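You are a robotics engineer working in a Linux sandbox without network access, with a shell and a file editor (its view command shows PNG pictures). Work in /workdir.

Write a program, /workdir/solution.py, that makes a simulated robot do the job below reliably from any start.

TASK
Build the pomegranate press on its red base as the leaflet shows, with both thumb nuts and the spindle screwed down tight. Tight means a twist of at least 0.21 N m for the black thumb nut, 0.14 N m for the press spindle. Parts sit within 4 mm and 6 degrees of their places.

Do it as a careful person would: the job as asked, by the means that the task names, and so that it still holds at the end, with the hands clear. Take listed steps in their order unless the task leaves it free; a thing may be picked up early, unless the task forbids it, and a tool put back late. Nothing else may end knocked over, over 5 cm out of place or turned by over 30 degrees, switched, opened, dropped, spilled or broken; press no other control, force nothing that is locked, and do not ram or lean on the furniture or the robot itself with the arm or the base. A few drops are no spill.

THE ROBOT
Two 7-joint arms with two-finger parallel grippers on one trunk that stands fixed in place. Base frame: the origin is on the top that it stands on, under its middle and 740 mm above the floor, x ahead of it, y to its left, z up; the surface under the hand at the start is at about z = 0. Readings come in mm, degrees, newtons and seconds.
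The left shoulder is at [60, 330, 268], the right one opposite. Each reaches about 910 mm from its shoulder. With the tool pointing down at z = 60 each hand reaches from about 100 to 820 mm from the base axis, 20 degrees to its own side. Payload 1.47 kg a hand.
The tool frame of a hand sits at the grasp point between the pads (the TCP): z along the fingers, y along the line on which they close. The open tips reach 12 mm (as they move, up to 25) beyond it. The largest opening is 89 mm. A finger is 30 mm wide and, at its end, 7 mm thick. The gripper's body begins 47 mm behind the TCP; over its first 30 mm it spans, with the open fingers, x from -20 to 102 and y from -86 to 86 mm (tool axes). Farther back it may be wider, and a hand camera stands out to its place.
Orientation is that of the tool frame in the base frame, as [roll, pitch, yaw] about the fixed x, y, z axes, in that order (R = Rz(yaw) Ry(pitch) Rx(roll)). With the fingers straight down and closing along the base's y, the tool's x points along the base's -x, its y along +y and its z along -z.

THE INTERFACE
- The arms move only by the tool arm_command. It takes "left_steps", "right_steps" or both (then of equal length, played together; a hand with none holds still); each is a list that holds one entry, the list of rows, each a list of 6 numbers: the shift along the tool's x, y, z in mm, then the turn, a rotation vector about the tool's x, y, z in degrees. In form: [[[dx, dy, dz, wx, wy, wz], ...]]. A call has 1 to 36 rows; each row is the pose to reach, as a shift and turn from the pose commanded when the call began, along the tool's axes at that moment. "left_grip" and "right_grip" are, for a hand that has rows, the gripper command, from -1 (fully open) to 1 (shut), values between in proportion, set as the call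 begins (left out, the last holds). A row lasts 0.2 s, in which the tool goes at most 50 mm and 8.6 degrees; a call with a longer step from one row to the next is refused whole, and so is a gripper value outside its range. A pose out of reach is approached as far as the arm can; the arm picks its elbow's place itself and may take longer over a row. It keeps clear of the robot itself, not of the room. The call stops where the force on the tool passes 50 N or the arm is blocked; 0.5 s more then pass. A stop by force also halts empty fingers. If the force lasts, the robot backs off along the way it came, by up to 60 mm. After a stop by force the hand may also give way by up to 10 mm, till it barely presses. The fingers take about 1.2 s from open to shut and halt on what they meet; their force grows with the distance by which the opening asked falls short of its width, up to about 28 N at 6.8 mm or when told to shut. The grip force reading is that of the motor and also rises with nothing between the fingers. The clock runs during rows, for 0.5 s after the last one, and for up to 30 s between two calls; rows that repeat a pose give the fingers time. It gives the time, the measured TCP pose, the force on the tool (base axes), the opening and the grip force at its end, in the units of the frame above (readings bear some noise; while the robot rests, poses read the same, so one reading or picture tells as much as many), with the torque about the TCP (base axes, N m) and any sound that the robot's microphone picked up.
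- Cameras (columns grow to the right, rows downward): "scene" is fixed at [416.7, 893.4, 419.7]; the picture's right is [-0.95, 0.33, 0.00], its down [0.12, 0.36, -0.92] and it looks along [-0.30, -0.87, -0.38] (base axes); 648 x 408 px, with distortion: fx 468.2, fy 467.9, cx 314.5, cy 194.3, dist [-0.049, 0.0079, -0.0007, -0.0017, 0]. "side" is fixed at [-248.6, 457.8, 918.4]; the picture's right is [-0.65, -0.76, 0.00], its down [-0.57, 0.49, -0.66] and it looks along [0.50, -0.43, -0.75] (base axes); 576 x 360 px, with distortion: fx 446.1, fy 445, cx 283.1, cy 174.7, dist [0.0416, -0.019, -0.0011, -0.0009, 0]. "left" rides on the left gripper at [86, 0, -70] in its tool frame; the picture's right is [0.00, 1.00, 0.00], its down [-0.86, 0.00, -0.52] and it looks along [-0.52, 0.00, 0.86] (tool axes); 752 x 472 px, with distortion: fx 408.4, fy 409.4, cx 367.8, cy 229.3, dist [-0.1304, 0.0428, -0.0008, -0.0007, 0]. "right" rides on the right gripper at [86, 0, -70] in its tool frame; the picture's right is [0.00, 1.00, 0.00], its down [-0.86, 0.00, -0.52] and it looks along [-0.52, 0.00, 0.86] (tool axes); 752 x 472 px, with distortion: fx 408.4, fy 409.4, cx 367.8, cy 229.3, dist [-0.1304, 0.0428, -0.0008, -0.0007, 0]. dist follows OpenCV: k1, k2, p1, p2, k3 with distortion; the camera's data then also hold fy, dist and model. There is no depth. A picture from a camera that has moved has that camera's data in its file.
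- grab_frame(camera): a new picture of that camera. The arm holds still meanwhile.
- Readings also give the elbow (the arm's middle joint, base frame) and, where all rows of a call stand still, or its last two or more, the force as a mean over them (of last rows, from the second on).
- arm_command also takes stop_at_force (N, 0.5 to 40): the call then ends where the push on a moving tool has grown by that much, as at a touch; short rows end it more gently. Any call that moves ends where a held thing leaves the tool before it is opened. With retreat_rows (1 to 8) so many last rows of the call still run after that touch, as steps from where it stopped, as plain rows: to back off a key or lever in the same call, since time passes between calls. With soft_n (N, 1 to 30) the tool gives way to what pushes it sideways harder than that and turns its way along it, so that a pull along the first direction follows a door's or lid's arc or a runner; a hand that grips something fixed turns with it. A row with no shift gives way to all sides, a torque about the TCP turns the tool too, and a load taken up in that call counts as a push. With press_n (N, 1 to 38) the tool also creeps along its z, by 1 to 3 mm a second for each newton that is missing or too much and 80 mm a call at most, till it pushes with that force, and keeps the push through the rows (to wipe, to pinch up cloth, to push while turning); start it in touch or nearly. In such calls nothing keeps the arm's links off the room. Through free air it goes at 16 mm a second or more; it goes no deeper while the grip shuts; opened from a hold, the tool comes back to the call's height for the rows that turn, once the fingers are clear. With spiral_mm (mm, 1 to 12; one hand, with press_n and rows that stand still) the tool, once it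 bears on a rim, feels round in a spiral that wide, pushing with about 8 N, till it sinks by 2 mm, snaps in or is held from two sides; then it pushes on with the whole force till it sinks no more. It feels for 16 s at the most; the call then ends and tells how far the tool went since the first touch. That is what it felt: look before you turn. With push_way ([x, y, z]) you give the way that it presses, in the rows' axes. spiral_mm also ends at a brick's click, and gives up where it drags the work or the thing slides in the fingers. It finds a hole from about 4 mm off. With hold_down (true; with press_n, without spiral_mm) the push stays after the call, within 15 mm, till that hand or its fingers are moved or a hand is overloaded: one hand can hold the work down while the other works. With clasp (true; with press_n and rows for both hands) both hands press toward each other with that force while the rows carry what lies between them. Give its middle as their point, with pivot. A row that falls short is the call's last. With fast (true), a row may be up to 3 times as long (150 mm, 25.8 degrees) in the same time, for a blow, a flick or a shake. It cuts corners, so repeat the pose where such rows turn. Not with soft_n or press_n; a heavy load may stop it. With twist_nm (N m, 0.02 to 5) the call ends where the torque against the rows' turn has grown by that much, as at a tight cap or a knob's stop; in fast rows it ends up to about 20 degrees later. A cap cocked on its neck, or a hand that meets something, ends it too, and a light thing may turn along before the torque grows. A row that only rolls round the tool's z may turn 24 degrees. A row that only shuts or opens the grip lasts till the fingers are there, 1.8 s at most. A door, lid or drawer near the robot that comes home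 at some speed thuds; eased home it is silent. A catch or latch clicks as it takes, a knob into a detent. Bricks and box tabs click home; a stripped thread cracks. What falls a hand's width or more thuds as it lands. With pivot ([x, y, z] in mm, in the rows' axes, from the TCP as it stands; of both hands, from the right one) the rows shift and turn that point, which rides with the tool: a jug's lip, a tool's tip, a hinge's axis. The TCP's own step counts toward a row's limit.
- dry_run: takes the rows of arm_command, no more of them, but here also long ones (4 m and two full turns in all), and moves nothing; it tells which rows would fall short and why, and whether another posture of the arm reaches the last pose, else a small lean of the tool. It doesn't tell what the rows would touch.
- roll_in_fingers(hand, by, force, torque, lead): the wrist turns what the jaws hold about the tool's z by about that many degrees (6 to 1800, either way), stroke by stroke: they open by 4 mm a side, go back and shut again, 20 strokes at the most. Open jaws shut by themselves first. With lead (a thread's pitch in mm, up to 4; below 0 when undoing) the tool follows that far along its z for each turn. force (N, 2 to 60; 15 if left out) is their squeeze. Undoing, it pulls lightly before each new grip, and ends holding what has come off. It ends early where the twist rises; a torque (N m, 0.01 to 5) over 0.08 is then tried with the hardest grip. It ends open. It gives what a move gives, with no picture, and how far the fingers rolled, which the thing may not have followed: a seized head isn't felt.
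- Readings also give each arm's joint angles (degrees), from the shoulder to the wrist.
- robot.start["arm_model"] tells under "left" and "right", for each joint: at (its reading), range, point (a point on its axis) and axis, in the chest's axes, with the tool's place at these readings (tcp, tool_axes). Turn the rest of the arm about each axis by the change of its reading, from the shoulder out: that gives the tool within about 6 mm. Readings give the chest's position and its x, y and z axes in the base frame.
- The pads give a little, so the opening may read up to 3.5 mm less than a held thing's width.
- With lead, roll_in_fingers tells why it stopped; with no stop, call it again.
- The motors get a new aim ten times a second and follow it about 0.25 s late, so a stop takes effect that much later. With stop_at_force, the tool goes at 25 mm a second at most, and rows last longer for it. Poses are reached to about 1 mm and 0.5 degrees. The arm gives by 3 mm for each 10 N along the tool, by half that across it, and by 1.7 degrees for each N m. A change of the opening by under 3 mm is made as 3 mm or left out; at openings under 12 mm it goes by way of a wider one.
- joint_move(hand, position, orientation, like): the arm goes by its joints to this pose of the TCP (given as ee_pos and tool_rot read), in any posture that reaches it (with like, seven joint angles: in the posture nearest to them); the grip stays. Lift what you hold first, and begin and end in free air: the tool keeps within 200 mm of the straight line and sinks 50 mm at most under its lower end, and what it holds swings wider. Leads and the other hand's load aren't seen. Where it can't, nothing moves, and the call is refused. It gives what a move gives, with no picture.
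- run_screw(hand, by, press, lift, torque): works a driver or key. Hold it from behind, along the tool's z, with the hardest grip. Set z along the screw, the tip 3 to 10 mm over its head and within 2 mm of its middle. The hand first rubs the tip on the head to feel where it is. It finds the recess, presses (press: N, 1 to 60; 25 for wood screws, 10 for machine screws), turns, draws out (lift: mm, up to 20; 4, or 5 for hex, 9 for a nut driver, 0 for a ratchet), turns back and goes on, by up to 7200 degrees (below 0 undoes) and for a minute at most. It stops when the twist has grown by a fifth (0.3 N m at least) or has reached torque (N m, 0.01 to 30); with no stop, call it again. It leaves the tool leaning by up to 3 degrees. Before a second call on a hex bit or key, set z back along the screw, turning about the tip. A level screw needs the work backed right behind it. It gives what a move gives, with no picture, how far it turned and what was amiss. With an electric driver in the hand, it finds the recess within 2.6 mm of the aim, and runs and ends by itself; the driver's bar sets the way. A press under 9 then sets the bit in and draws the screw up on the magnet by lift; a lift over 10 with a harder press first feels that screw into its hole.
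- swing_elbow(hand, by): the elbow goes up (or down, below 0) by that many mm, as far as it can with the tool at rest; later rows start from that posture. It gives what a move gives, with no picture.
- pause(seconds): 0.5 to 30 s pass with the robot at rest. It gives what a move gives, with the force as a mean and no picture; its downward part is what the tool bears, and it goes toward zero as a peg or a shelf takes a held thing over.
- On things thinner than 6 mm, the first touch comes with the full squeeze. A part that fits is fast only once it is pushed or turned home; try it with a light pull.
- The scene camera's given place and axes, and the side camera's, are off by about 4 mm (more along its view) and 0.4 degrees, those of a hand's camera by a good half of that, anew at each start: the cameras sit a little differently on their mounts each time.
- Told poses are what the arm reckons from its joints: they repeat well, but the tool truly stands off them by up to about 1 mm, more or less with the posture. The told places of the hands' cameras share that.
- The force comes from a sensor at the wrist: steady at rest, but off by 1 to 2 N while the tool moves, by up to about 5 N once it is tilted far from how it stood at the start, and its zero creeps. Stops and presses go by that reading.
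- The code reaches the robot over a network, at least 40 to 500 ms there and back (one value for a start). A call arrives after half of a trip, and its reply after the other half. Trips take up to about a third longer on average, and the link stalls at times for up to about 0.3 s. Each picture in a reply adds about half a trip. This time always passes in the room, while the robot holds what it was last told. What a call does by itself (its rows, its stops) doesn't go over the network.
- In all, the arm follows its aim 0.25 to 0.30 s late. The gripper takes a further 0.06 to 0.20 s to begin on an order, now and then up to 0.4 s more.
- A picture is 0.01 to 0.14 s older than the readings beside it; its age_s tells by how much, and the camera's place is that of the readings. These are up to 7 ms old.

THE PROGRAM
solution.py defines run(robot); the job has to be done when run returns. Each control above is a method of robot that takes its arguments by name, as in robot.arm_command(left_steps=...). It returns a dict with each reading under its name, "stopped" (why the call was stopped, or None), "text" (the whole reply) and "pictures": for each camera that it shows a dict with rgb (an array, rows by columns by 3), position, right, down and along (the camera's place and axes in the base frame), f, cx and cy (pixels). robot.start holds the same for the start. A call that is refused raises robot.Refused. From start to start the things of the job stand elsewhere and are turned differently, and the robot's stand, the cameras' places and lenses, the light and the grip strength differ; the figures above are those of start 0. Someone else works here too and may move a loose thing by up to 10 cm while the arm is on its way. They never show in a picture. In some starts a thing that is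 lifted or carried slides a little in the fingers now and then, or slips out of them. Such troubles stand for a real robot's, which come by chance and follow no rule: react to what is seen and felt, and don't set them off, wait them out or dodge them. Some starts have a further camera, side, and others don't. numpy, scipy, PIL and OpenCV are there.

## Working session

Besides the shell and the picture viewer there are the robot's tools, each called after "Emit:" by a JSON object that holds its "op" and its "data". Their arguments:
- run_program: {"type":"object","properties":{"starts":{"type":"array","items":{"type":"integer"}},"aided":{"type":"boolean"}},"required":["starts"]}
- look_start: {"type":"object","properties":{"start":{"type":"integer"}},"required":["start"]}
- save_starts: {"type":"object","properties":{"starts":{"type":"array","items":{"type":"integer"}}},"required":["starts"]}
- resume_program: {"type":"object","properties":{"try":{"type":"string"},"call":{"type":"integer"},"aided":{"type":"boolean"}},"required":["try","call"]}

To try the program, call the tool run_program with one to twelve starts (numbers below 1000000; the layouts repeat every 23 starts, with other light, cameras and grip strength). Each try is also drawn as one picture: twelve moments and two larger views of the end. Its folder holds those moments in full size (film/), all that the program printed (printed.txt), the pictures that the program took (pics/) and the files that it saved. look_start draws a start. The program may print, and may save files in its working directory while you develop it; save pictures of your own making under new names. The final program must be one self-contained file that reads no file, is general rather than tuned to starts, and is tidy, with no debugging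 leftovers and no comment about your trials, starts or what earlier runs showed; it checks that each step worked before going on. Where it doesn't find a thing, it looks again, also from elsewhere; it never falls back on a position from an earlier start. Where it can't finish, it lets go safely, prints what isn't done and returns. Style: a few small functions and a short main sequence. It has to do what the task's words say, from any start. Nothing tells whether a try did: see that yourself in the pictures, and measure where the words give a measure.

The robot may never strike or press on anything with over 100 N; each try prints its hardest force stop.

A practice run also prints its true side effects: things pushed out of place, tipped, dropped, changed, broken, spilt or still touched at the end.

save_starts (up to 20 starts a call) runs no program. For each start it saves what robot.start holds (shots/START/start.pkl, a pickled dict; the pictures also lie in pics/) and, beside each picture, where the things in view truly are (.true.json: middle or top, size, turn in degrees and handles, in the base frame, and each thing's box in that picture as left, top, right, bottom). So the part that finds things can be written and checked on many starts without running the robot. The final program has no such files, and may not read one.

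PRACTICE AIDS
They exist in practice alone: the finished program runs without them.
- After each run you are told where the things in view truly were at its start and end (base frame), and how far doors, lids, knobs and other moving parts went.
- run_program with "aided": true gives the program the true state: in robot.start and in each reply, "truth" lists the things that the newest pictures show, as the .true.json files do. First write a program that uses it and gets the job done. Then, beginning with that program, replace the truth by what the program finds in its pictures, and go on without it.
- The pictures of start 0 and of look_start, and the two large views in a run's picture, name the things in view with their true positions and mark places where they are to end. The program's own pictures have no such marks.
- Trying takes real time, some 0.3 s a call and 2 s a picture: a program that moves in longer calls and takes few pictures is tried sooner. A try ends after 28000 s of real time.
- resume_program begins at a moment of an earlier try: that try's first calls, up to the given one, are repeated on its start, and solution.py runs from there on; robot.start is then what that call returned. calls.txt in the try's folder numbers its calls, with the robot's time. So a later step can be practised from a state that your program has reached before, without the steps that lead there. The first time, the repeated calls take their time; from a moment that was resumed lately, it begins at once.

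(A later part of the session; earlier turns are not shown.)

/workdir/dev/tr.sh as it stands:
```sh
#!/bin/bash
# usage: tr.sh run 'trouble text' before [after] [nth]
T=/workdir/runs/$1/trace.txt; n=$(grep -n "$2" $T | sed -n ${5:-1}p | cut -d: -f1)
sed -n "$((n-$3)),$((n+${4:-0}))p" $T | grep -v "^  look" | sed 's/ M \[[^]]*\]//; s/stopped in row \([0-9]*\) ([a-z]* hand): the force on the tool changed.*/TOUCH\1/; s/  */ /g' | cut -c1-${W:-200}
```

```bash
cd /workdir; echo 15; dev/tr.sh 016_start15 "did not get" 0 8; echo 0 spindle; dev/tr.sh 016_start0 "==  spindle" 0 52 | grep -v "take<run t\|grip<"; echo 13 spindle;  dev/tr.sh 016_start13 "==  spindle" 0 40| grep -v "take<run t\|grip<"
```

```text
15
##### crossbar: the right arm did not get where it was sent 1104
##### crossbar: the right arm did not get where it was sent 1106
##### crossbar: the right arm did not get where it was sent 1107
 jump use<survey t=792.8 r [ 399.4 -520.7 330.4] 59.8 w 88.9 F [0.2, 0.1, 0.1] [-29, -17, 0, 118, 0, 80, 91] 
 jump survey<fit_part t=796.6 l [265. 170. 299.7] 179.9 w 88.9 F [0.3, -1.0, -0.2] [53, -61, 2, 156, -19, 72, 57] 
 jump survey<fit_part t=799.8 l [465.4 190.6 299.6] -180.0 w 88.9 F [0.1, -0.9, -0.2] [23, -26, 0, 138, -13, 46, 30] 
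 jump survey<fit_part t=803.3 l [395.1 410.4 299.7] 179.9 w 88.9 F [0.1, -1.2, -0.3] [-17, -47, 0, 152, 9, 51, -21] 
0 spindle
== spindle right grasp yaw -90 lean 0 goal yaw 200
 jump use<inspect t=1179.5 l [164.7 715.5 329.8] 165.0 w 88.4 F [-0.8, -0.3, 0.0] [-74, -16, -1, 116, 0, 79, -90] 
 jump inspect<run t=1184.6 r [240.1 93. 299.5] 1.0 w 88.8 F [1.2, -1.0, -0.2] [48, -1, 15, 106, 7, 79, -119] 
 fit check_press<inspect base q=0.95 [240. 92. -0.] yaw -89.0 tilt 0.0 moved [ 0.2 -0.8 -0. ] [ 0. -0. -0.1] true-> [-4. 0. 1.5] tilt 0 yaw -89.0
 fit take<run spindle q=0.64 [ 286.4 -342.5 11.6] yaw -97.6 tilt 0.0 moved [-0.3 0.6 0.3] [ 0. 0. -0.3] true-> [ 0.6 -0.5 0.9] tilt 0 yaw -97.0
 fit take<run spindle q=0.56 [ 287. -342.7 12. ] yaw -97.8 tilt 0.0 moved [ 0.6 -0.2 0.5] [ 0. -0. -0.2] true-> [ 0. -0.3 0.5] tilt 0 yaw -97.0
 fit take<run spindle q=0.46 [ 287.6 -343.2 12.6] yaw -97.1 tilt 0.0 moved [ 0.6 -0.5 0.6] [0. 0. 0.7] true-> [-0.6 0.2 -0.1] tilt 0 yaw -97.0
 lift<run t=1213.0 r [ 287.5 -342.8 121.4] 173.0 w 56.0 F [0.9, -0.6, -0.8] [-3, -45, 0, 172, 0, 53, 4] 
 lift<run t=1214.5 r [ 287.7 -343. 151.3] 173.0 w 56.0 F [0.9, -0.8, -0.4] [-3, -48, 0, 168, 0, 60, 4] 
 lift<run t=1216.3 r [ 287.3 -342.8 303.4] 173.0 w 56.0 F [0.9, -0.8, -0.5] [-4, -51, 0, 144, 0, 87, 4] 
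 fit measure<lift spindle q=0.78 [ 286.3 -342.4 231.5] yaw -96.7 tilt 2.7 moved [-1. 0.5 2. ] [-2.7 0.5 0.3] true-> [-1.9 0.8 -2. ] tilt 0 yaw -97.0
 swing<carry t=1225.0 r [239.3 92.2 304.4] 20.9 w 56.0 F [1.1, -0.8, -0.5] [55, -4, 11, 109, 1, 75, -135] 
 swing<carry t=1225.9 r [239.8 92.4 303.2] 20.8 w 56.0 F [1.1, -0.9, -0.6] [55, -4, 11, 109, 1, 75, -134] 
 fit measure<carry spindle q=0.72 [241.1 92.6 231.6] yaw 111.1 tilt 2.9 moved [-0.1 -0.1 0.1] [ 0. 0. -0.] true-> [ 1.6 0.8 -2. ] tilt 1 yaw 111.0
 fit carry<run base q=0.94 [240. 92.3 -0. ] yaw -88.9 tilt 0.0 moved [-0. 0.4 -0. ] [ 0. -0. 0.1] true-> [-4. -0.3 1.5] tilt 0 yaw -89.0
 fit carry<run crossbar q=0.78 [236.8 91.7 172. ] yaw -89.2 tilt 0.0 moved [-0.6 0.2 -0. ] [-0. 0. -0.1] true-> [-0.8 0.3 0. ] tilt 0 yaw 91.0
 align<insert t=1230.9 r [239. 92.6 268.6] 20.9 w 56.0 F [1.0, -0.5, -0.3] [55, -2, 11, 112, 3, 72, -136] 
 fit measure<align spindle q=0.78 [236.3 91.4 197. ] yaw 111.0 tilt 0.3 moved [-0.1 -0.1 0.1] [ 0. 0.1 -0.2] true-> [ 1.6 0.5 -2.5] tilt 3 yaw 111.0
 enter<insert t=1234.4 r [239. 92.6 250.2] 21.0 w 56.0 F [0.9, -0.7, -0.6] [54, -2, 11, 115, 3, 68, -136] 
 lower<seat t=1235.8 r [238.4 92.1 243.3] 20.9 w 56.0 F [0.7, -1.2, 0.7] [54, -2, 11, 116, 3, 67, -136] TOUCH1
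 lower seat<insert to 163.8 level 171.9 False
 seat<insert t=1236.8 r [239.4 91.9 244.9] 20.9 w 56.0 F [1.1, -0.8, -0.6] [54, -2, 11, 116, 3, 67, -136] 
 fit measure<seat spindle q=0.62 [234.8 90.8 173.5] yaw 110.9 tilt 2.1 moved [-2. -0.7 -0.1] [ 2.1 -0.1 -0.2] true-> [ 2. 0.9 -2. ] tilt 4 yaw 111.0
 seat<insert t=1239.9 r [238. 91.7 244.6] 21.4 w 56.0 F [-0.3, -1.3, -0.5] [55, -3, 12, 117, 1, 66, -136] 
 lower<seat t=1241.2 r [237.5 92.1 242.9] 21.4 w 56.0 F [0.2, -1.4, 0.4] [55, -3, 12, 118, 1, 65, -135] TOUCH1
 lower seat<insert to 163.8 level 171.3 False
 seat<insert t=1242.1 r [239.1 91.6 244.8] 21.4 w 56.0 F [1.1, -0.9, -0.7] [55, -3, 12, 117, 1, 65, -136] 
 fit measure<seat spindle q=0.55 [236.5 91. 173.4] yaw 111.4 tilt 0.1 moved [-0.6 -0.2 0.4] [ 0. -0. 0.1] true-> [ 1.5 1. -2.9] tilt 3 yaw 112.0
 seat<insert t=1245.4 r [239. 92.6 244.7] 20.9 w 56.0 F [0.7, -1.1, -0.6] [55, -3, 12, 117, 1, 65, -135] 
 lower<seat t=1246.6 r [238.3 92.6 243.1] 20.9 w 56.0 F [0.9, -1.6, 0.3] [55, -3, 12, 117, 1, 65, -135] TOUCH1
 lower seat<insert to 163.8 level 171.9 False
 seat<insert t=1247.5 r [239.2 92.1 244.8] 20.9 w 56.0 F [0.4, -0.8, -0.6] [54, -3, 12, 117, 1, 66, -135] 
 fit measure<seat spindle q=0.64 [234.9 90.6 173.4] yaw 110.8 tilt 2.0 moved [-2. -0.8 -0.2] [ 2.1 0. -0.1] true-> [ 2. 0.9 -1.9] tilt 4 yaw 111.0
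 seat<insert t=1250.8 r [238.5 92.3 245.4] 21.3 w 56.0 F [0.7, -0.9, -0.7] [55, -4, 12, 119, 0, 64, -134] 
 insert<run t=1252.5 r [238.5 92.6 268. ] 21.3 w 56.0 F [0.8, -1.0, -0.8] [55, -5, 12, 116, 1, 68, -135] 
 align<insert t=1253.4 r [238.3 92.5 267.6] 21.3 w 56.0 F [0.9, -0.9, -1.1] [55, -5, 12, 116, 1, 68, -135] 
13 spindle
== spindle right grasp yaw -90 lean 0 goal yaw 200
 fit take<run spindle q=0.48 [ 258.7 -340.6 11. ] yaw -90.6 tilt 0.0 moved [-0.2 -0.1 0.5] [ 0. 0. -0.6] true-> [ 0.3 -0.4 1.5] tilt 0 yaw -91.0
 fit take<run spindle q=0.49 [ 259.2 -340.6 11.5] yaw -91.1 tilt 0.0 moved [ 0.5 -0. 0.5] [ 0. 0. -0.5] true-> [-0.2 -0.4 1. ] tilt 0 yaw -91.0
 fit take<run spindle q=0.59 [ 259.8 -340.7 12.8] yaw -90.7 tilt 0.0 moved [ 0.6 -0.1 1.3] [ 0. -0. 0.4] true-> [-0.8 -0.3 -0.3] tilt 0 yaw -91.0
 lift<run t=1313.6 r [ 259.4 -340.9 121.5] 179.0 w 55.9 F [0.6, 0.2, -0.6] [-3, -55, 0, 176, 0, 59, -2] 
 lift<run t=1315.1 r [ 259.7 -340.7 150.9] 179.0 w 55.9 F [0.8, 0.3, -0.3] [-3, -58, 0, 172, 0, 66, -2] 
 lift<run t=1316.7 r [ 259.6 -339.9 303.7] 179.0 w 55.9 F [0.5, 0.2, 0.0] [-3, -57, 0, 147, 0, 90, -2] 
 fit measure<lift spindle q=0.78 [ 259.7 -339.8 231.7] yaw -90.7 tilt 2.5 moved [0. 0.2 2. ] [-2.4 0.3 0.3] true-> [-2.2 -0.1 -2.1] tilt 0 yaw -91.0
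 swing<carry t=1324.8 r [255.5 85.4 303.2] 18.5 w 55.9 F [0.5, 0.3, -0.4] [56, -4, 9, 109, 0, 75, -134] 
 swing<carry t=1325.6 r [255.8 85.3 302.8] 18.5 w 55.9 F [0.4, 0.1, -0.2] [56, -4, 9, 109, 0, 75, -134] 
 fit measure<carry spindle q=0.74 [255.9 84.6 231.2] yaw 108.7 tilt 2.5 moved [ 0. -0. -0.] [ 0. 0.1 -0. ] true-> [ 1.6 0.5 -2.7] tilt 1 yaw 109.0
 fit carry<run base q=0.95 [256.1 85.8 -0. ] yaw -91.7 tilt 0.0 moved [ 0.4 0.6 -0. ] [ 0. -0. -0.2] true-> [-2.1 0.2 1.5] tilt 0 yaw -91.0
 fit carry<run crossbar q=0.80 [254.2 86.2 172. ] yaw -91.0 tilt 0.0 moved [ 0.8 1.1 -0. ] [ 0. -0. 0.7] true-> [-0.2 -0.2 0. ] tilt 0 yaw 89.0
 align<insert t=1330.3 r [257.6 86.8 268.2] 18.4 w 55.9 F [0.5, 0.5, -0.3] [55, -2, 8, 112, 2, 71, -136] 
 fit measure<align spindle q=0.75 [254.8 85.8 196.8] yaw 108.5 tilt 0.3 moved [-0.2 -0.1 0.2] [ 0. 0.1 -0.2] true-> [ 2.4 1.1 -3.3] tilt 2 yaw 109.0
 enter<insert t=1333.8 r [257.7 87.1 250.7] 18.5 w 55.9 F [0.6, 0.6, -0.4] [55, -1, 8, 114, 3, 68, -136] 
 lower<seat t=1335.1 r [256.8 86.6 243.5] 18.5 w 55.9 F [0.0, 0.3, 1.1] [55, -1, 9, 115, 3, 67, -136] TOUCH1
 lower seat<insert to 163.8 level 172.1 False
 seat<insert t=1335.9 r [257.2 86.6 245.5] 18.4 w 55.9 F [1.9, 0.3, -0.6] [55, -1, 9, 115, 2, 67, -136] 
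 fit measure<seat spindle q=0.56 [252.8 85.3 175.3] yaw 108.3 tilt 0.2 moved [-1.3 -0.6 1.2] [ 0. 0.1 -0.3] true-> [ 2.2 0.6 -3.8] tilt 4 yaw 109.0
 seat<insert t=1339.0 r [258.4 87.4 245.2] 18.5 w 55.9 F [0.7, 0.6, -0.4] [55, -1, 9, 115, 3, 68, -136] 
 lower<seat t=1340.1 r [257.5 87.3 243.4] 18.5 w 55.9 F [-2.3, -1.8, 2.1] [55, -1, 9, 115, 3, 68, -136] TOUCH1
 lower seat<insert to 163.8 level 173.1 False
 seat<insert t=1340.9 r [258.7 87.7 245.1] 18.4 w 55.9 F [0.9, 0.3, -0.2] [55, -1, 9, 115, 3, 68, -136] 
 fit measure<seat spindle q=0.63 [252.5 86. 174. ] yaw 108.4 tilt 2.4 moved [-1.3 -0.5 -1. ] [2.2 0.1 0.2] true-> [ 2.2 0.5 -2.5] tilt 4 yaw 109.0
 seat<insert t=1343.8 r [256.9 86.6 245.6] 18.5 w 55.9 F [-1.6, 0.4, -0.7] [55, -2, 9, 117, 2, 65, -135] 
```

```bash
cd /workdir; ls; ls runs 2>/dev/null | tail -20; wc -l src/*.py dev/*; cat src/a_geometry.py src/b_parts.py
```

```text
__pycache__
dev
pics
runs
shots
solution.py
src
start0
tmp
013_start12
013_start2
013_start3
013_start5
013_start7
013_start9
014_start0
015_start0
016_start0
016_start10
016_start11
016_start13
016_start15
016_start17
016_start18
016_start20
016_start22
016_start4
016_start6
016_start8
   150 src/a_geometry.py
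   123 src/b_parts.py
   117 src/c_vision.py
   105 src/d_search.py
   147 src/e_arm.py
    85 src/f_bench.py
   329 src/g_job.py
   141 dev/aided1.py
   170 dev/aided2.py
   220 dev/aided3.py
    95 dev/ba.py
     2 dev/build.sh
    28 dev/cam.py
     8 dev/cams.py
    79 dev/collect.py
    10 dev/data.py
    15 dev/fing.py
    38 dev/fing2.py
    56 dev/hooks.py
    37 dev/kin.py
    32 dev/lib.py
    11 dev/m.py
    18 dev/meas.py
    55 dev/plan_off.py
    10 dev/sheet.py
    10 dev/summ.py
    21 dev/t_base.py
    24 dev/t_bias.py
    43 dev/t_dims.py
    15 dev/t_find.py
    17 dev/t_fit.py
    16 dev/t_held.py
    12 dev/t_ov.py
    25 dev/t_plan.py
     6 dev/t_x.py
     4 dev/tr.sh
  2274 total
"""Builds the pomegranate press on its base, part by part, guided by the two hand cameras.

Lengths are in mm and angles in degrees. A pose is a 4 x 4 matrix in the robot's base frame.
A part's own frame lies in the middle of its underside, with x along its length and z up.
"""
from dataclasses import dataclass, field

import cv2
import numpy as np
from numpy.linalg import inv, norm
from scipy.spatial.transform import Rotation


class Trouble(Exception):
    """A step did not work out."""


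# ---------------------------------------------------------------- poses

def pose(x=0, y=0, z=0, roll=0, pitch=0, yaw=0):
    T = np.eye(4)
    T[:3, :3] = Rotation.from_euler('xyz', [roll, pitch, yaw], degrees=True).as_matrix()
    T[:3, 3] = x, y, z
    return T


def from_row(row):
    """The pose given by a shift and a rotation vector."""
    T = pose(*row[:3])
    T[:3, :3] = Rotation.from_rotvec(row[3:], degrees=True).as_matrix()
    return T


def to_row(T):
    return np.r_[T[:3, 3], Rotation.from_matrix(T[:3, :3]).as_rotvec(degrees=True)]


def between(A, B, share):
    return A @ from_row(share * to_row(inv(A) @ B))


def apply(T, points):
    return points @ T[:3, :3].T + T[:3, 3]


def wrap(angle):
    return (angle + 180) % 360 - 180


def heading(T):
    return np.degrees(np.arctan2(-T[0, 1], T[1, 1]))


def tilt(T):
    return np.degrees(np.arccos(min(1, T[2, 2])))


def apart(A, B):
    """The distance between two poses as seen from above."""
    return norm(A[:2, 3] - B[:2, 3])


def raised(T, by):
    return pose(z=by) @ T


def at_height(T, z):
    return raised(T, z - T[2, 3])


def pointing_down(x, y, z, yaw, lean=0):
    """A hand pose; a lean of 25 makes its camera look straight down."""
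    return pose(x, y, z, 0, lean, yaw) @ pose(pitch=180)


# ---------------------------------------------------------------- shapes

def circle(x, radius, z):
    """Edge points, each as a place and a direction."""
    a = np.linspace(0, 2 * np.pi, int(16 + 2 * radius), endpoint=False)
    return np.c_[x + radius * np.cos(a), radius * np.sin(a), z + 0 * a, -np.sin(a), np.cos(a), 0 * a]


def segment(start, end, spacing=2.5):
    way = np.subtract(end, start)
    n = int(norm(way) / spacing) + 1
    return np.c_[start + np.outer((np.arange(n) + .5) / n, way), np.tile(way / norm(way), (n, 1))]


def rectangle(a, b, z):
    corners = [(a, b, z), (-a, b, z), (-a, -b, z), (a, -b, z)]
    return np.vstack([segment(corners[i - 1], corners[i]) for i in range(4)])


def rounded(edges, eye, middle, rounding):
    """Grows a solid's top and bottom edges by their rounding; rounded ones show only in its silhouette."""
    outward = np.cross(edges[:, 3:], eye - edges[:, :3])
    outward *= (np.sign((outward * np.cross(edges[:, 3:], (0, 0, 1))).sum(1)) / norm(outward, axis=1))[:, None]
    edges[:, :3] += rounding * outward
    return edges[rounding * outward[:, 2] * (edges[:, 2] - middle) >= 0]


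def flanks(eye, x, radius, low, high):
    """The two straight sides of an upright cylinder as seen from the eye."""
    toward = np.arctan2(eye[1], eye[0] - x)
    spread = np.arccos(radius / max(radius, np.hypot(eye[1], eye[0] - x)))
    feet = [(x + radius * np.cos(a), radius * np.sin(a)) for a in (toward - spread, toward + spread)]
    return np.vstack([segment((*foot, low), (*foot, high)) for foot in feet])


def sight_lines(points, eye, reach):
    """Samples on the way from each point to the eye, closer together near the point."""
    way = eye - points
    share = np.linspace(0, 1, 60) ** 2 * reach / norm(way, axis=1)[:, None]
    return points[:, None] + way[:, None] * np.minimum(share, 1)[..., None]


@dataclass(eq=False)
class Shape:
    name: str
    colour: str
    patch: tuple                                    # radius and height of a ring that shows this colour
    stands_at: float                                # height of its underside at the start
    cylinders: list = field(default_factory=list)   # x, radius, low, high, rounding
    slabs: list = field(default_factory=list)       # half length, half width, low, high, rounding
    rims: list = field(default_factory=list)        # x, radius, z

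    @property
    def height(self):
        return max(solid[3] for solid in self.cylinders + self.slabs)

    def contains(self, points, skin=.2):
        x, y, z = np.moveaxis(points, -1, 0)
        inside = np.zeros(x.shape, bool)
        for at, radius, low, high, r in self.cylinders:
            inside |= np.max([np.hypot(x - at, y) - radius, low - z, z - high], 0) < -skin - .3 * r
        for a, b, low, high, r in self.slabs:
            inside |= np.max([abs(x) - a, abs(y) - b, low - z, z - high], 0) < -skin - .3 * r
        return inside

    def outline(self, eye):
        """The edge points that face the eye, which is given in the shape's own frame."""
        edges = [circle(x, radius, z) for x, radius, z in self.rims if eye[2] - z > norm(eye[:2] - (x, 0)) / 8]
        for x, radius, low, high, r in self.cylinders:
            edges += [rounded(circle(x, radius - r, z), eye, (low + high) / 2, r) for z in (low + r, high - r)]
            edges += [flanks(eye, x, radius, low + r, high - r)]
        for a, b, low, high, r in self.slabs:
            edges += [rounded(rectangle(a - r, b - r, z), eye, (low + high) / 2, r) for z in (low + r, high - r)]
        edges = np.vstack(edges)
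        return edges[~self.contains(sight_lines(edges[:, :3], eye, 70)).any(1)]


# Ranges of redness, blueness and lightness, as logarithms relative to the table's wood.
COLOURS = {'red': ((0, .15, -3), (3, .7, 1)), 'brass': ((-.4, -3, -2), (.4, -.2, 2)),
           'black': ((-.45, .17, -2), (-.08, .55, -.15)), 'grey': ((-.45, .15, -1.6), (-.08, .55, .3)),
           'white': ((-.45, .15, -.6), (-.08, .55, 2)), 'brown': ((-.12, .05, -1.5), (.3, .35, -.1))}

ROD, ROD_TOP = 78, 194
BASE = Shape('base', 'red', (44, 20), 0, [(x, 3.85, 20, 191, .1) for x in (-ROD, ROD)], [(105, 57.5, 0, 20, 3)],
             [(x, 3, ROD_TOP) for x in (-ROD, ROD)])
ROD_END = Shape('rod', 'grey', (2, ROD_TOP), 0, [(0, 3.85, 165, 191, .1)], [], [(0, 3, ROD_TOP)])
BEAKER = Shape('juice beaker', 'grey', (15, 52), 0, [(0, 27.9, 1.6, 52, 0)], [], [(0, 26.4, 52)])
BLACK = Shape('black spacer', 'black', (7, 66), 9, [(0, 10.85, 0, 65.8, .2)], [], [(0, 4.5, 66)])
BRASS = Shape('brass spacer', 'brass', (6.2, 78), 9, [(0, 7.9, 0, 78, 0)], [], [(0, 4.45, 78)])
BRIDGE = Shape('funnel bridge', 'white', (28, 10), 13, [(0, 34.95, 0, 10, 0)], [(91.8, 13.75, .5, 8.8, 0)],
               [(0, 21.75, 10), (-ROD, 5, 8.8), (ROD, 5, 8.8)])
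SPOUT = Shape('drip spout', 'white', (15, 44), 12, [(0, 29.9, 27, 44, 0)], [], [(0, 27.75, 44)])
BASKET = Shape('seed basket', 'red', (15, 50), 0, [(0, 25.85, 1.6, 50, 0)], [], [(0, 24.2, 50)])
PLUNGER = Shape('plunger', 'brown', (11, 34), 0, [(0, 22.4, 1.6, 7, 0), (0, 12.35, 7, 34, 0)], [], [(0, 9.3, 34)])
CROSSBAR = Shape('crossbar', 'brass', (9, 14.5), 14, [], [(91.9, 13.9, 0, 14, 0)],
                 [(0, 12.45, 14.5), (0, 5.55, 14.5), (-ROD, 4.85, 14), (ROD, 4.85, 14)])
NUT = Shape('thumb nut', 'black', (8, 18), 0, [(0, 15.1, -1, 17.3, 3.2)], [], [(0, 13.1, 18)])
SPINDLE = Shape('spindle', 'black', (4, 67), 12, [(0, 5, 0, 29, 1), (0, 10.5, 27.5, 32, 1), (0, 6.5, 31, 52, .1)],
                [(28, 7.85, 49.6, 67, 4.4)])
CROWN = Shape('mill crown', 'white', (15, 50), 0, [(0, 27, 0, 50, 3)], [], [(0, 3.5, 50)])


@dataclass(eq=False)
class Thing:
    shape: Shape
    pose: np.ndarray


@dataclass(eq=False)
class Step:
    shape: Shape
    along: float                    # its place along the base
    entry: float                    # height of its underside as it meets what it goes onto or into
    seat: float                     # height of its underside in the end
    grip_height: float
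    width: float
    leans: tuple = (0, -15, -30)    # leans of the hand to choose from
    yaws: tuple = ()                # turns of the hand on the part to choose from; any if empty
    onto: Shape = BASE              # what it must be centred on
    pitch: float = 0
    torque: float = 0               # N m


RING_YAWS = tuple(end + side * off for end in (0, 180) for side in (-1, 1) for off in (20, 25, 30, 35))
STEPS = [
    Step(BEAKER, 0, 30, 20, 36, 56),
    *(Step(BLACK, x, ROD_TOP, 20, 54, 22, leans=(-38,), onto=ROD_END) for x in (-ROD, ROD)),
    Step(BRIDGE, 0, ROD_TOP, 85, 8.6, 70, leans=(0, -6, -12, -18), yaws=RING_YAWS),
    Step(SPOUT, 0, 95, 69, 41, 60, onto=BRIDGE),
    Step(BASKET, 0, 113, 99, 36, 52, onto=SPOUT),
    Step(PLUNGER, 0, 149, 131, 33, 25, onto=BASKET),
    *(Step(BRASS, x, ROD_TOP, 94, 66, 16, onto=ROD_END) for x in (-ROD, ROD)),
    Step(CROSSBAR, 0, ROD_TOP, 172, 10, 28, leans=(0, -6, -12, -18), yaws=(0, 180)),
    *(Step(NUT, x, ROD_TOP, 186, 15, 30, leans=(0,), onto=ROD_END, pitch=1.25, torque=.38) for x in (-ROD, ROD)),
    Step(SPINDLE, 0, 186.5, 159, 62, 56, leans=(0,), yaws=(90, 270), onto=CROSSBAR, pitch=1.5, torque=.32),
]
THREAD_TURN = 2100                  # about how far the nuts and the spindle turn from first touch to tight


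# ---------------------------------------------------------------- the gripper

CAMERA = pose(86, 0, -70, pitch=-31.13) @ pose(yaw=90)


def fingertip(opening):
    """How far the fingertips reach beyond the TCP."""
    return np.sqrt(55 ** 2 - (opening / 2 - 9) ** 2) - 30


def finger_boxes(opening):
    """Boxes in the tool frame, each as the low and high ends of x, y and z."""
    a, t = opening / 2, fingertip(opening)
    one = np.array([(-15, 15, a, a + 7, t - 11, t), (-15, 15, a, a + 14, t - 40, t - 11),
                    (-15, 15, a, a + 26, t - 60, t - 35), (-15, 15, 0, a + 45, t - 85, t - 60)])
    return np.vstack([one, one[:, [0, 1, 3, 2, 4, 5]] * [1, 1, -1, -1, 1, 1]])


def finger_edges(opening):
    t, edges = fingertip(opening), []
    for side in (-1, 1):
        pad, back, knuckle = (side * (opening / 2 + d) for d in (.16, 7.05, 13.83))
        edges += [segment((15.39, pad + 2.5 * side, t - 1.67), (15.39, back - .7 * side, t - 1.67), .8),
                  segment((12, pad, t - .52), (-11, pad, t - .52), 1.5),
                  segment((15.39, back, t - 3), (15.39, back, t - 16), 1.1),
                  segment((-15.08, pad, t - 4), (-15.08, pad, t - 32), 1.8),
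                  segment((7.61, knuckle, t - 16), (7.61, knuckle, t - 32), 1.6)]
    return np.vstack(edges)


def pads(opening):
    """The middle of the gripping faces, in the tool frame."""
    return pose(z=fingertip(opening) - 10)


def hand_boxes(opening):
    body = [(-21, 30, -50, 50, -82, -47), (-37, 37, -50, 50, -150, -82), (-56, -33, -16, 16, -118, -82),
            (74, 110, -16, 16, -101, -65), (30, 92, -10, 10, -117, -101), (-45, 45, -45, 45, -310, -150)]
    return np.vstack([finger_boxes(opening), body])


def post(x, y, radius, low, high):
    """Points on an upright cylinder."""
    rings = [circle(x, radius, z)[::3, :3] + (0, y, 0) for z in np.arange(high, low, -max(8, radius / 3))]
    return np.vstack(rings + [(x, y, high)])


def surface(thing):
    posts = [post(x, 0, radius, low, high) for x, radius, low, high, _ in thing.shape.cylinders]
    slabs = [rectangle(a, b, high)[::3, :3] for a, b, _, high, _ in thing.shape.slabs]
    return apply(thing.pose, np.vstack(posts + slabs))


def clearance(T, boxes, obstacles):
    """The distance from boxes at pose T to the nearest obstacle point, up to 20 mm; below 0 if they overlap."""
    points = apply(inv(T), obstacles)
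    points = points[((points > boxes[:, ::2].min(0) - 20) & (points < boxes[:, 1::2].max(0) + 20)).all(1), None]
    outside = np.maximum(boxes[:, ::2] - points, points - boxes[:, 1::2])
    return (norm(outside.clip(0), axis=2) + outside.max(2).clip(None, 0)).min(initial=20)
```

```bash
cd /workdir; cat src/c_vision.py src/d_search.py
```

```text
# ---------------------------------------------------------------- vision

SEEN = .38      # the share of a thing's edges that must show for it to count as there
CELL = 1.25
TABLE_X, TABLE_Y = np.arange(-80, 620, CELL), np.arange(-520, 640, CELL)


def carried(T, edges):
    return np.c_[apply(T, edges[:, :3]), edges[:, 3:] @ T[:3, :3].T]


class View:
    """A picture from a hand camera."""

    def __init__(self, picture, hand, mount, opening):
        self.lens, self.hand, self.wood = picture, hand, None
        self.camera = hand @ mount
        self.eye = self.camera[:3, 3]
        self.image = cv2.GaussianBlur(picture['rgb'].astype(np.float32), (0, 0), .7)
        self.free = np.pad(np.ones(np.subtract(self.image.shape[:2], 8), np.uint8), 4)
        for box in finger_boxes(opening) if opening else ():
            corners = np.array(np.meshgrid(*box.reshape(3, 2))).reshape(3, -1).T
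            cv2.fillConvexPoly(self.free, cv2.convexHull(self.pixels(apply(hand, corners)).astype(np.int32)), 0)

    def pixels(self, points):
        local = apply(inv(self.camera), points)
        x, y = np.moveaxis(local[..., :2] / np.maximum(local[..., 2:], 1), -1, 0)
        k1, k2, p1, p2, k3 = self.lens['dist']
        r = np.minimum(x * x + y * y, 3)
        bend = 1 + r * (k1 + r * (k2 + r * k3))
        u = x * bend + 2 * p1 * x * y + p2 * (r + 2 * x * x)
        v = y * bend + 2 * p2 * x * y + p1 * (r + 2 * y * y)
        return np.stack([self.lens['f'] * u + self.lens['cx'], self.lens['fy'] * v + self.lens['cy']], -1).clip(-1e4, 1e4)

    def edge_pixels(self, edges):
        """Where edge points show in the picture, and the way across the edge there."""
        at = self.pixels(edges[..., :3])
        across = (self.pixels(edges[..., :3] + .1 * edges[..., 3:]) - at)[..., ::-1] * (1, -1)
        return at, across / (norm(across, axis=-1, keepdims=True) + 1e-9)

    def shows(self, points):
        return sample(self.free, self.pixels(points), cv2.INTER_NEAREST) > 0

    def table_colour(self):
        points = np.mgrid[100:420:8, -400:450:8, 0:1].reshape(3, -1).T
        return np.median(sample(self.image, self.pixels(points[self.shows(points)])), 0) + 2

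    def nearest_edges(self, at, across, reach):
        """For each pixel, the offset of the best edge across it, and how distinct that edge is (0 to 1)."""
        steps = np.arange(-reach - 1, reach + 1.01, .25)
        line = at[:, None] + steps[:, None] * across[:, None]
        along = across[:, None, ::-1] * (1, -1)
        before, middle, after = (sample(self.image, line + k * along) for k in (-1, 0, 1))
        profile = (before + middle + after) / 3
        slope = norm(profile[:, 4:] - profile[:, :-4], axis=2)
        peak = (slope[:, 1:-1] >= slope[:, 2:]) & (slope[:, 1:-1] > slope[:, :-2])
        k = np.argmax(peak * slope[:, 1:-1] * np.exp(-(steps[3:-3] / reach) ** 2), 1)
        i = np.arange(len(k))
        left, top, right = slope[i, k], slope[i, k + 1], slope[i, k + 2]
        offset = steps[k + 3] + .125 * (left - right) / np.minimum(left - 2 * top + right, -1e-6)
        askew = norm((after - before)[i, k + 3], axis=1)
        return offset.clip(-reach, reach), peak[i, k] * top ** 2 / (top ** 2 + askew ** 2 + 16)


def sample(image, at, method=cv2.INTER_CUBIC):
    rows = at.astype(np.float32).reshape(len(at), -1, 2)
    chunks = [cv2.remap(image, rows[i:i + 30000], None, method) for i in range(0, len(rows), 30000)]
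    return np.concatenate(chunks).reshape(at.shape[:-1] + image.shape[2:])


def seen_edges(view, shape, T, others=()):
    """The edges of a shape at pose T that neither the fingers nor the other things hide."""
    edges = shape.outline(apply(inv(T), view.eye))
    points = apply(T, edges[:, :3])
    seen = view.shows(points)
    lines = sight_lines(points, view.eye, 300)
    for other in others:
        seen &= ~other.shape.contains(apply(inv(other.pose), lines), -.5).any(1)
    return edges[seen]


def fit(views, edges_of, guess, spread, reaches=(8, 5, 3, 2, 1.5)):
    """Moves a pose until its edges lie on those in the pictures.

    spread tells how far the guess may be off, as a shift and turn along its own axes.
    Returns the pose and the share of the edges that the pictures bear out.
    """
    T, prior = guess, np.diag(1 / np.square(spread))
    for reach in reaches:
        found = []
        for view in views:
            edges = edges_of(view, T)
            if len(edges):
                at, across = view.edge_pixels(carried(T, edges))
                slopes = [((view.pixels(apply(T @ from_row(d / 1000), edges[:, :3])) - at) * across).sum(1) * 1000
                          for d in np.eye(6)]
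                found.append(np.column_stack([*view.nearest_edges(at, across, reach), *slopes]))
        if sum(map(len, found)) < 15:
            return guess, 0
        found = np.vstack(found)
        offset, strength, J, step = found[:, 0], found[:, 1], found[:, 2:], np.zeros(6)
        for _ in range(6):
            weight = strength / (1 + ((offset - J @ step) * 4 / reach) ** 2)
            step = np.linalg.solve(J.T @ (J * weight[:, None]) + prior,
                                   J.T @ (weight * offset) - prior @ to_row(inv(guess) @ T))
        T = T @ from_row(step)
    return T, np.mean(strength * (abs(offset - J @ step) < 1.2))


def camera_mount(picture, opening):
    """The camera's true place on the hand, from where the open fingers show."""
    view = View(picture, np.eye(4), CAMERA, 0)
    edges = carried(inv(CAMERA), finger_edges(opening))
    T, _ = fit([view], lambda *_: edges, CAMERA, (3, 3, 3, .3, .3, .3), (25, 20, 12, 8, 4, 2, 2))
    return CAMERA @ inv(T) @ CAMERA


def edge_directions(image, blur):
    """The doubled angle of the edge at each pixel, as a vector that is about 1 long on clear edges."""
    x, y = cv2.Sobel(image, -1, 1, 0, scale=.125), cv2.Sobel(image, -1, 0, 1, scale=.125)
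    xx, yy, xy = (cv2.GaussianBlur(cv2.transform(a, np.ones((1, 3))), (0, 0), blur) for a in (x * x, y * y, x * y))
    return np.dstack([xx - yy, 2 * xy]) / (xx + yy + 12 / blur)[..., None]


def doubled(across):
    x, y = np.moveaxis(across, -1, 0)
    return np.stack([x * x - y * y, 2 * x * y], -1)


def correlate(plane, edges, weights):
    """The weighted mean of a map over the given edge points, for every place that they can be shifted to."""
    cells = np.round(edges[:, 1::-1] / CELL).astype(int)
    half = abs(cells).max()
    kernel = np.zeros((2 * half + 1,) * 2)
    np.add.at(kernel, tuple((cells + half).T), weights / len(edges))
    return cv2.filter2D(np.float32(plane), -1, kernel)


def map_from_above(views, shape):
    """Edge directions and the shape's colour over the table, at the height of the shape's top face."""
    x, y = (axis.reshape(-1, 8).mean(1) for axis in (TABLE_X, TABLE_Y))
    grid = np.dstack(np.broadcast_arrays(x, y[:, None], shape.stands_at + shape.patch[1]))
    total = 0
    for view in views:
        at = cv2.resize(np.float32(view.pixels(grid)), None, fx=8, fy=8)
        seen, image = sample(view.free, at, cv2.INTER_NEAREST), sample(view.image, at, cv2.INTER_LINEAR)
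        tone = cv2.transform(cv2.log((image + 2) / view.wood), np.array([(1., -1, 0), (0, -1, 1), (0, 1, 0)]))
        coloured = cv2.inRange(tone, *COLOURS[shape.colour]) > 0
        total = total + np.dstack([edge_directions(image, .7), coloured, seen]) * seen[..., None]
    return total[..., :2] / (total[..., 3:] + .01), total[..., 2] / (total[..., 3] + .01)


def match_from_above(views, shape):
    """For each place on the table, how well the shape's top face matches the pictures there, and at which yaw."""
    directions, coloured = map_from_above(views, shape)
    top = shape.outline(np.array([0, .1, 1e4]))
    top = top[abs(top[:, 2] - shape.patch[1]) < 5]
    best, best_yaw = np.zeros((2, *coloured.shape), np.float32)
    for yaw in np.arange(-180, 0, 200 / shape.slabs[0][0] if shape.slabs else 180):
        edges = carried(pose(yaw=yaw), top)
        score = sum(correlate(directions[..., i], edges, -doubled(edges[:, 3:5])[:, i]) for i in (0, 1))
        best_yaw[score > best] = yaw
        best = np.maximum(best, score)
    within = correlate(coloured, circle(0, *shape.patch), 1)
    around = correlate(coloured, circle(0, norm(top[:, :2], axis=1).max() + 8, 0), 1)
    return best * np.minimum(within / .6, 1) * (1 - around / 2), best_yaw


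def find(views, shape, how_many, known):
    """Up to so many things of this shape that stand upright somewhere clear of the known ones."""
    score, yaw = match_from_above(views, shape)
    found, tried = [], [thing.pose for thing in known]
    while len(found) < how_many:
        for T in tried:
            score[np.hypot(TABLE_X - T[0, 3], TABLE_Y[:, None] - T[1, 3]) < 24] = 0
        row, column = np.unravel_index(score.argmax(), score.shape)
        if score[row, column] < .45:
            break
        tried.append(pose(TABLE_X[column], TABLE_Y[row], shape.stands_at, yaw=yaw[row, column]))
        T, quality = fit_upright(views, shape, tried[-1], known)
        if quality > SEEN:
            found.append(Thing(shape, T))
    return found


def fit_shape(views, shape, guess, spread, others):
    return fit(views, lambda view, T: seen_edges(view, shape, T, others), guess, spread)


def fit_upright(views, shape, guess, others):
    return fit_shape(views, shape, guess, (3, 3, .7, .01, .01, 3 if shape.slabs else .01), others)


def fit_placed(views, shape, guess, others):
    """Like fit_upright, for a thing whose height is known."""
    return fit_shape(views, shape, guess, (2, 2, .02, .002, .002, .7 if shape.slabs else .002), others)


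def fit_held(view, shape, guess, grip):
    """The pose of a held part, which may have slid between the pads or swivelled about the line joining them."""
    local = inv(grip) @ guess

    def refine(start, swivel=3.):
        spread = (2, .5, 2, .5, swivel, 3 if shape in (BRIDGE, SPINDLE) else .5)
        return fit([view], lambda _, T: carried(local, seen_edges(view, shape, T @ local)), start, spread,
                   (10, 6, 4, 3, 2, 2))

    edges = carried(local, seen_edges(view, shape, guess))[::2]
    slips = [grip @ pose(x, 0, z, pitch=pitch, yaw=yaw) for yaw in ((-6, -3, 0, 3, 6) if shape is BRIDGE else (0,))
             for x in range(-6, 7, 3) for z in range(-6, 10, 3) for pitch in range(-36, 37, 3)]
    at, across = view.edge_pixels(np.array([carried(T, edges) for T in slips]))
    scores = (sample(edge_directions(view.image, 3), at) * doubled(across)).sum(2).mean(1)
    T, quality = refine(grip)
    for k in np.argsort(-scores)[:5]:
        other, its_quality = refine(slips[k])
        if its_quality > quality + .1:
            T, quality = other, its_quality
    if shape not in (BRIDGE, CROSSBAR) and abs(to_row(inv(grip) @ T)[4]) < 2:
        T, quality = refine(grip, swivel=.02)
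    return T @ local, quality
```

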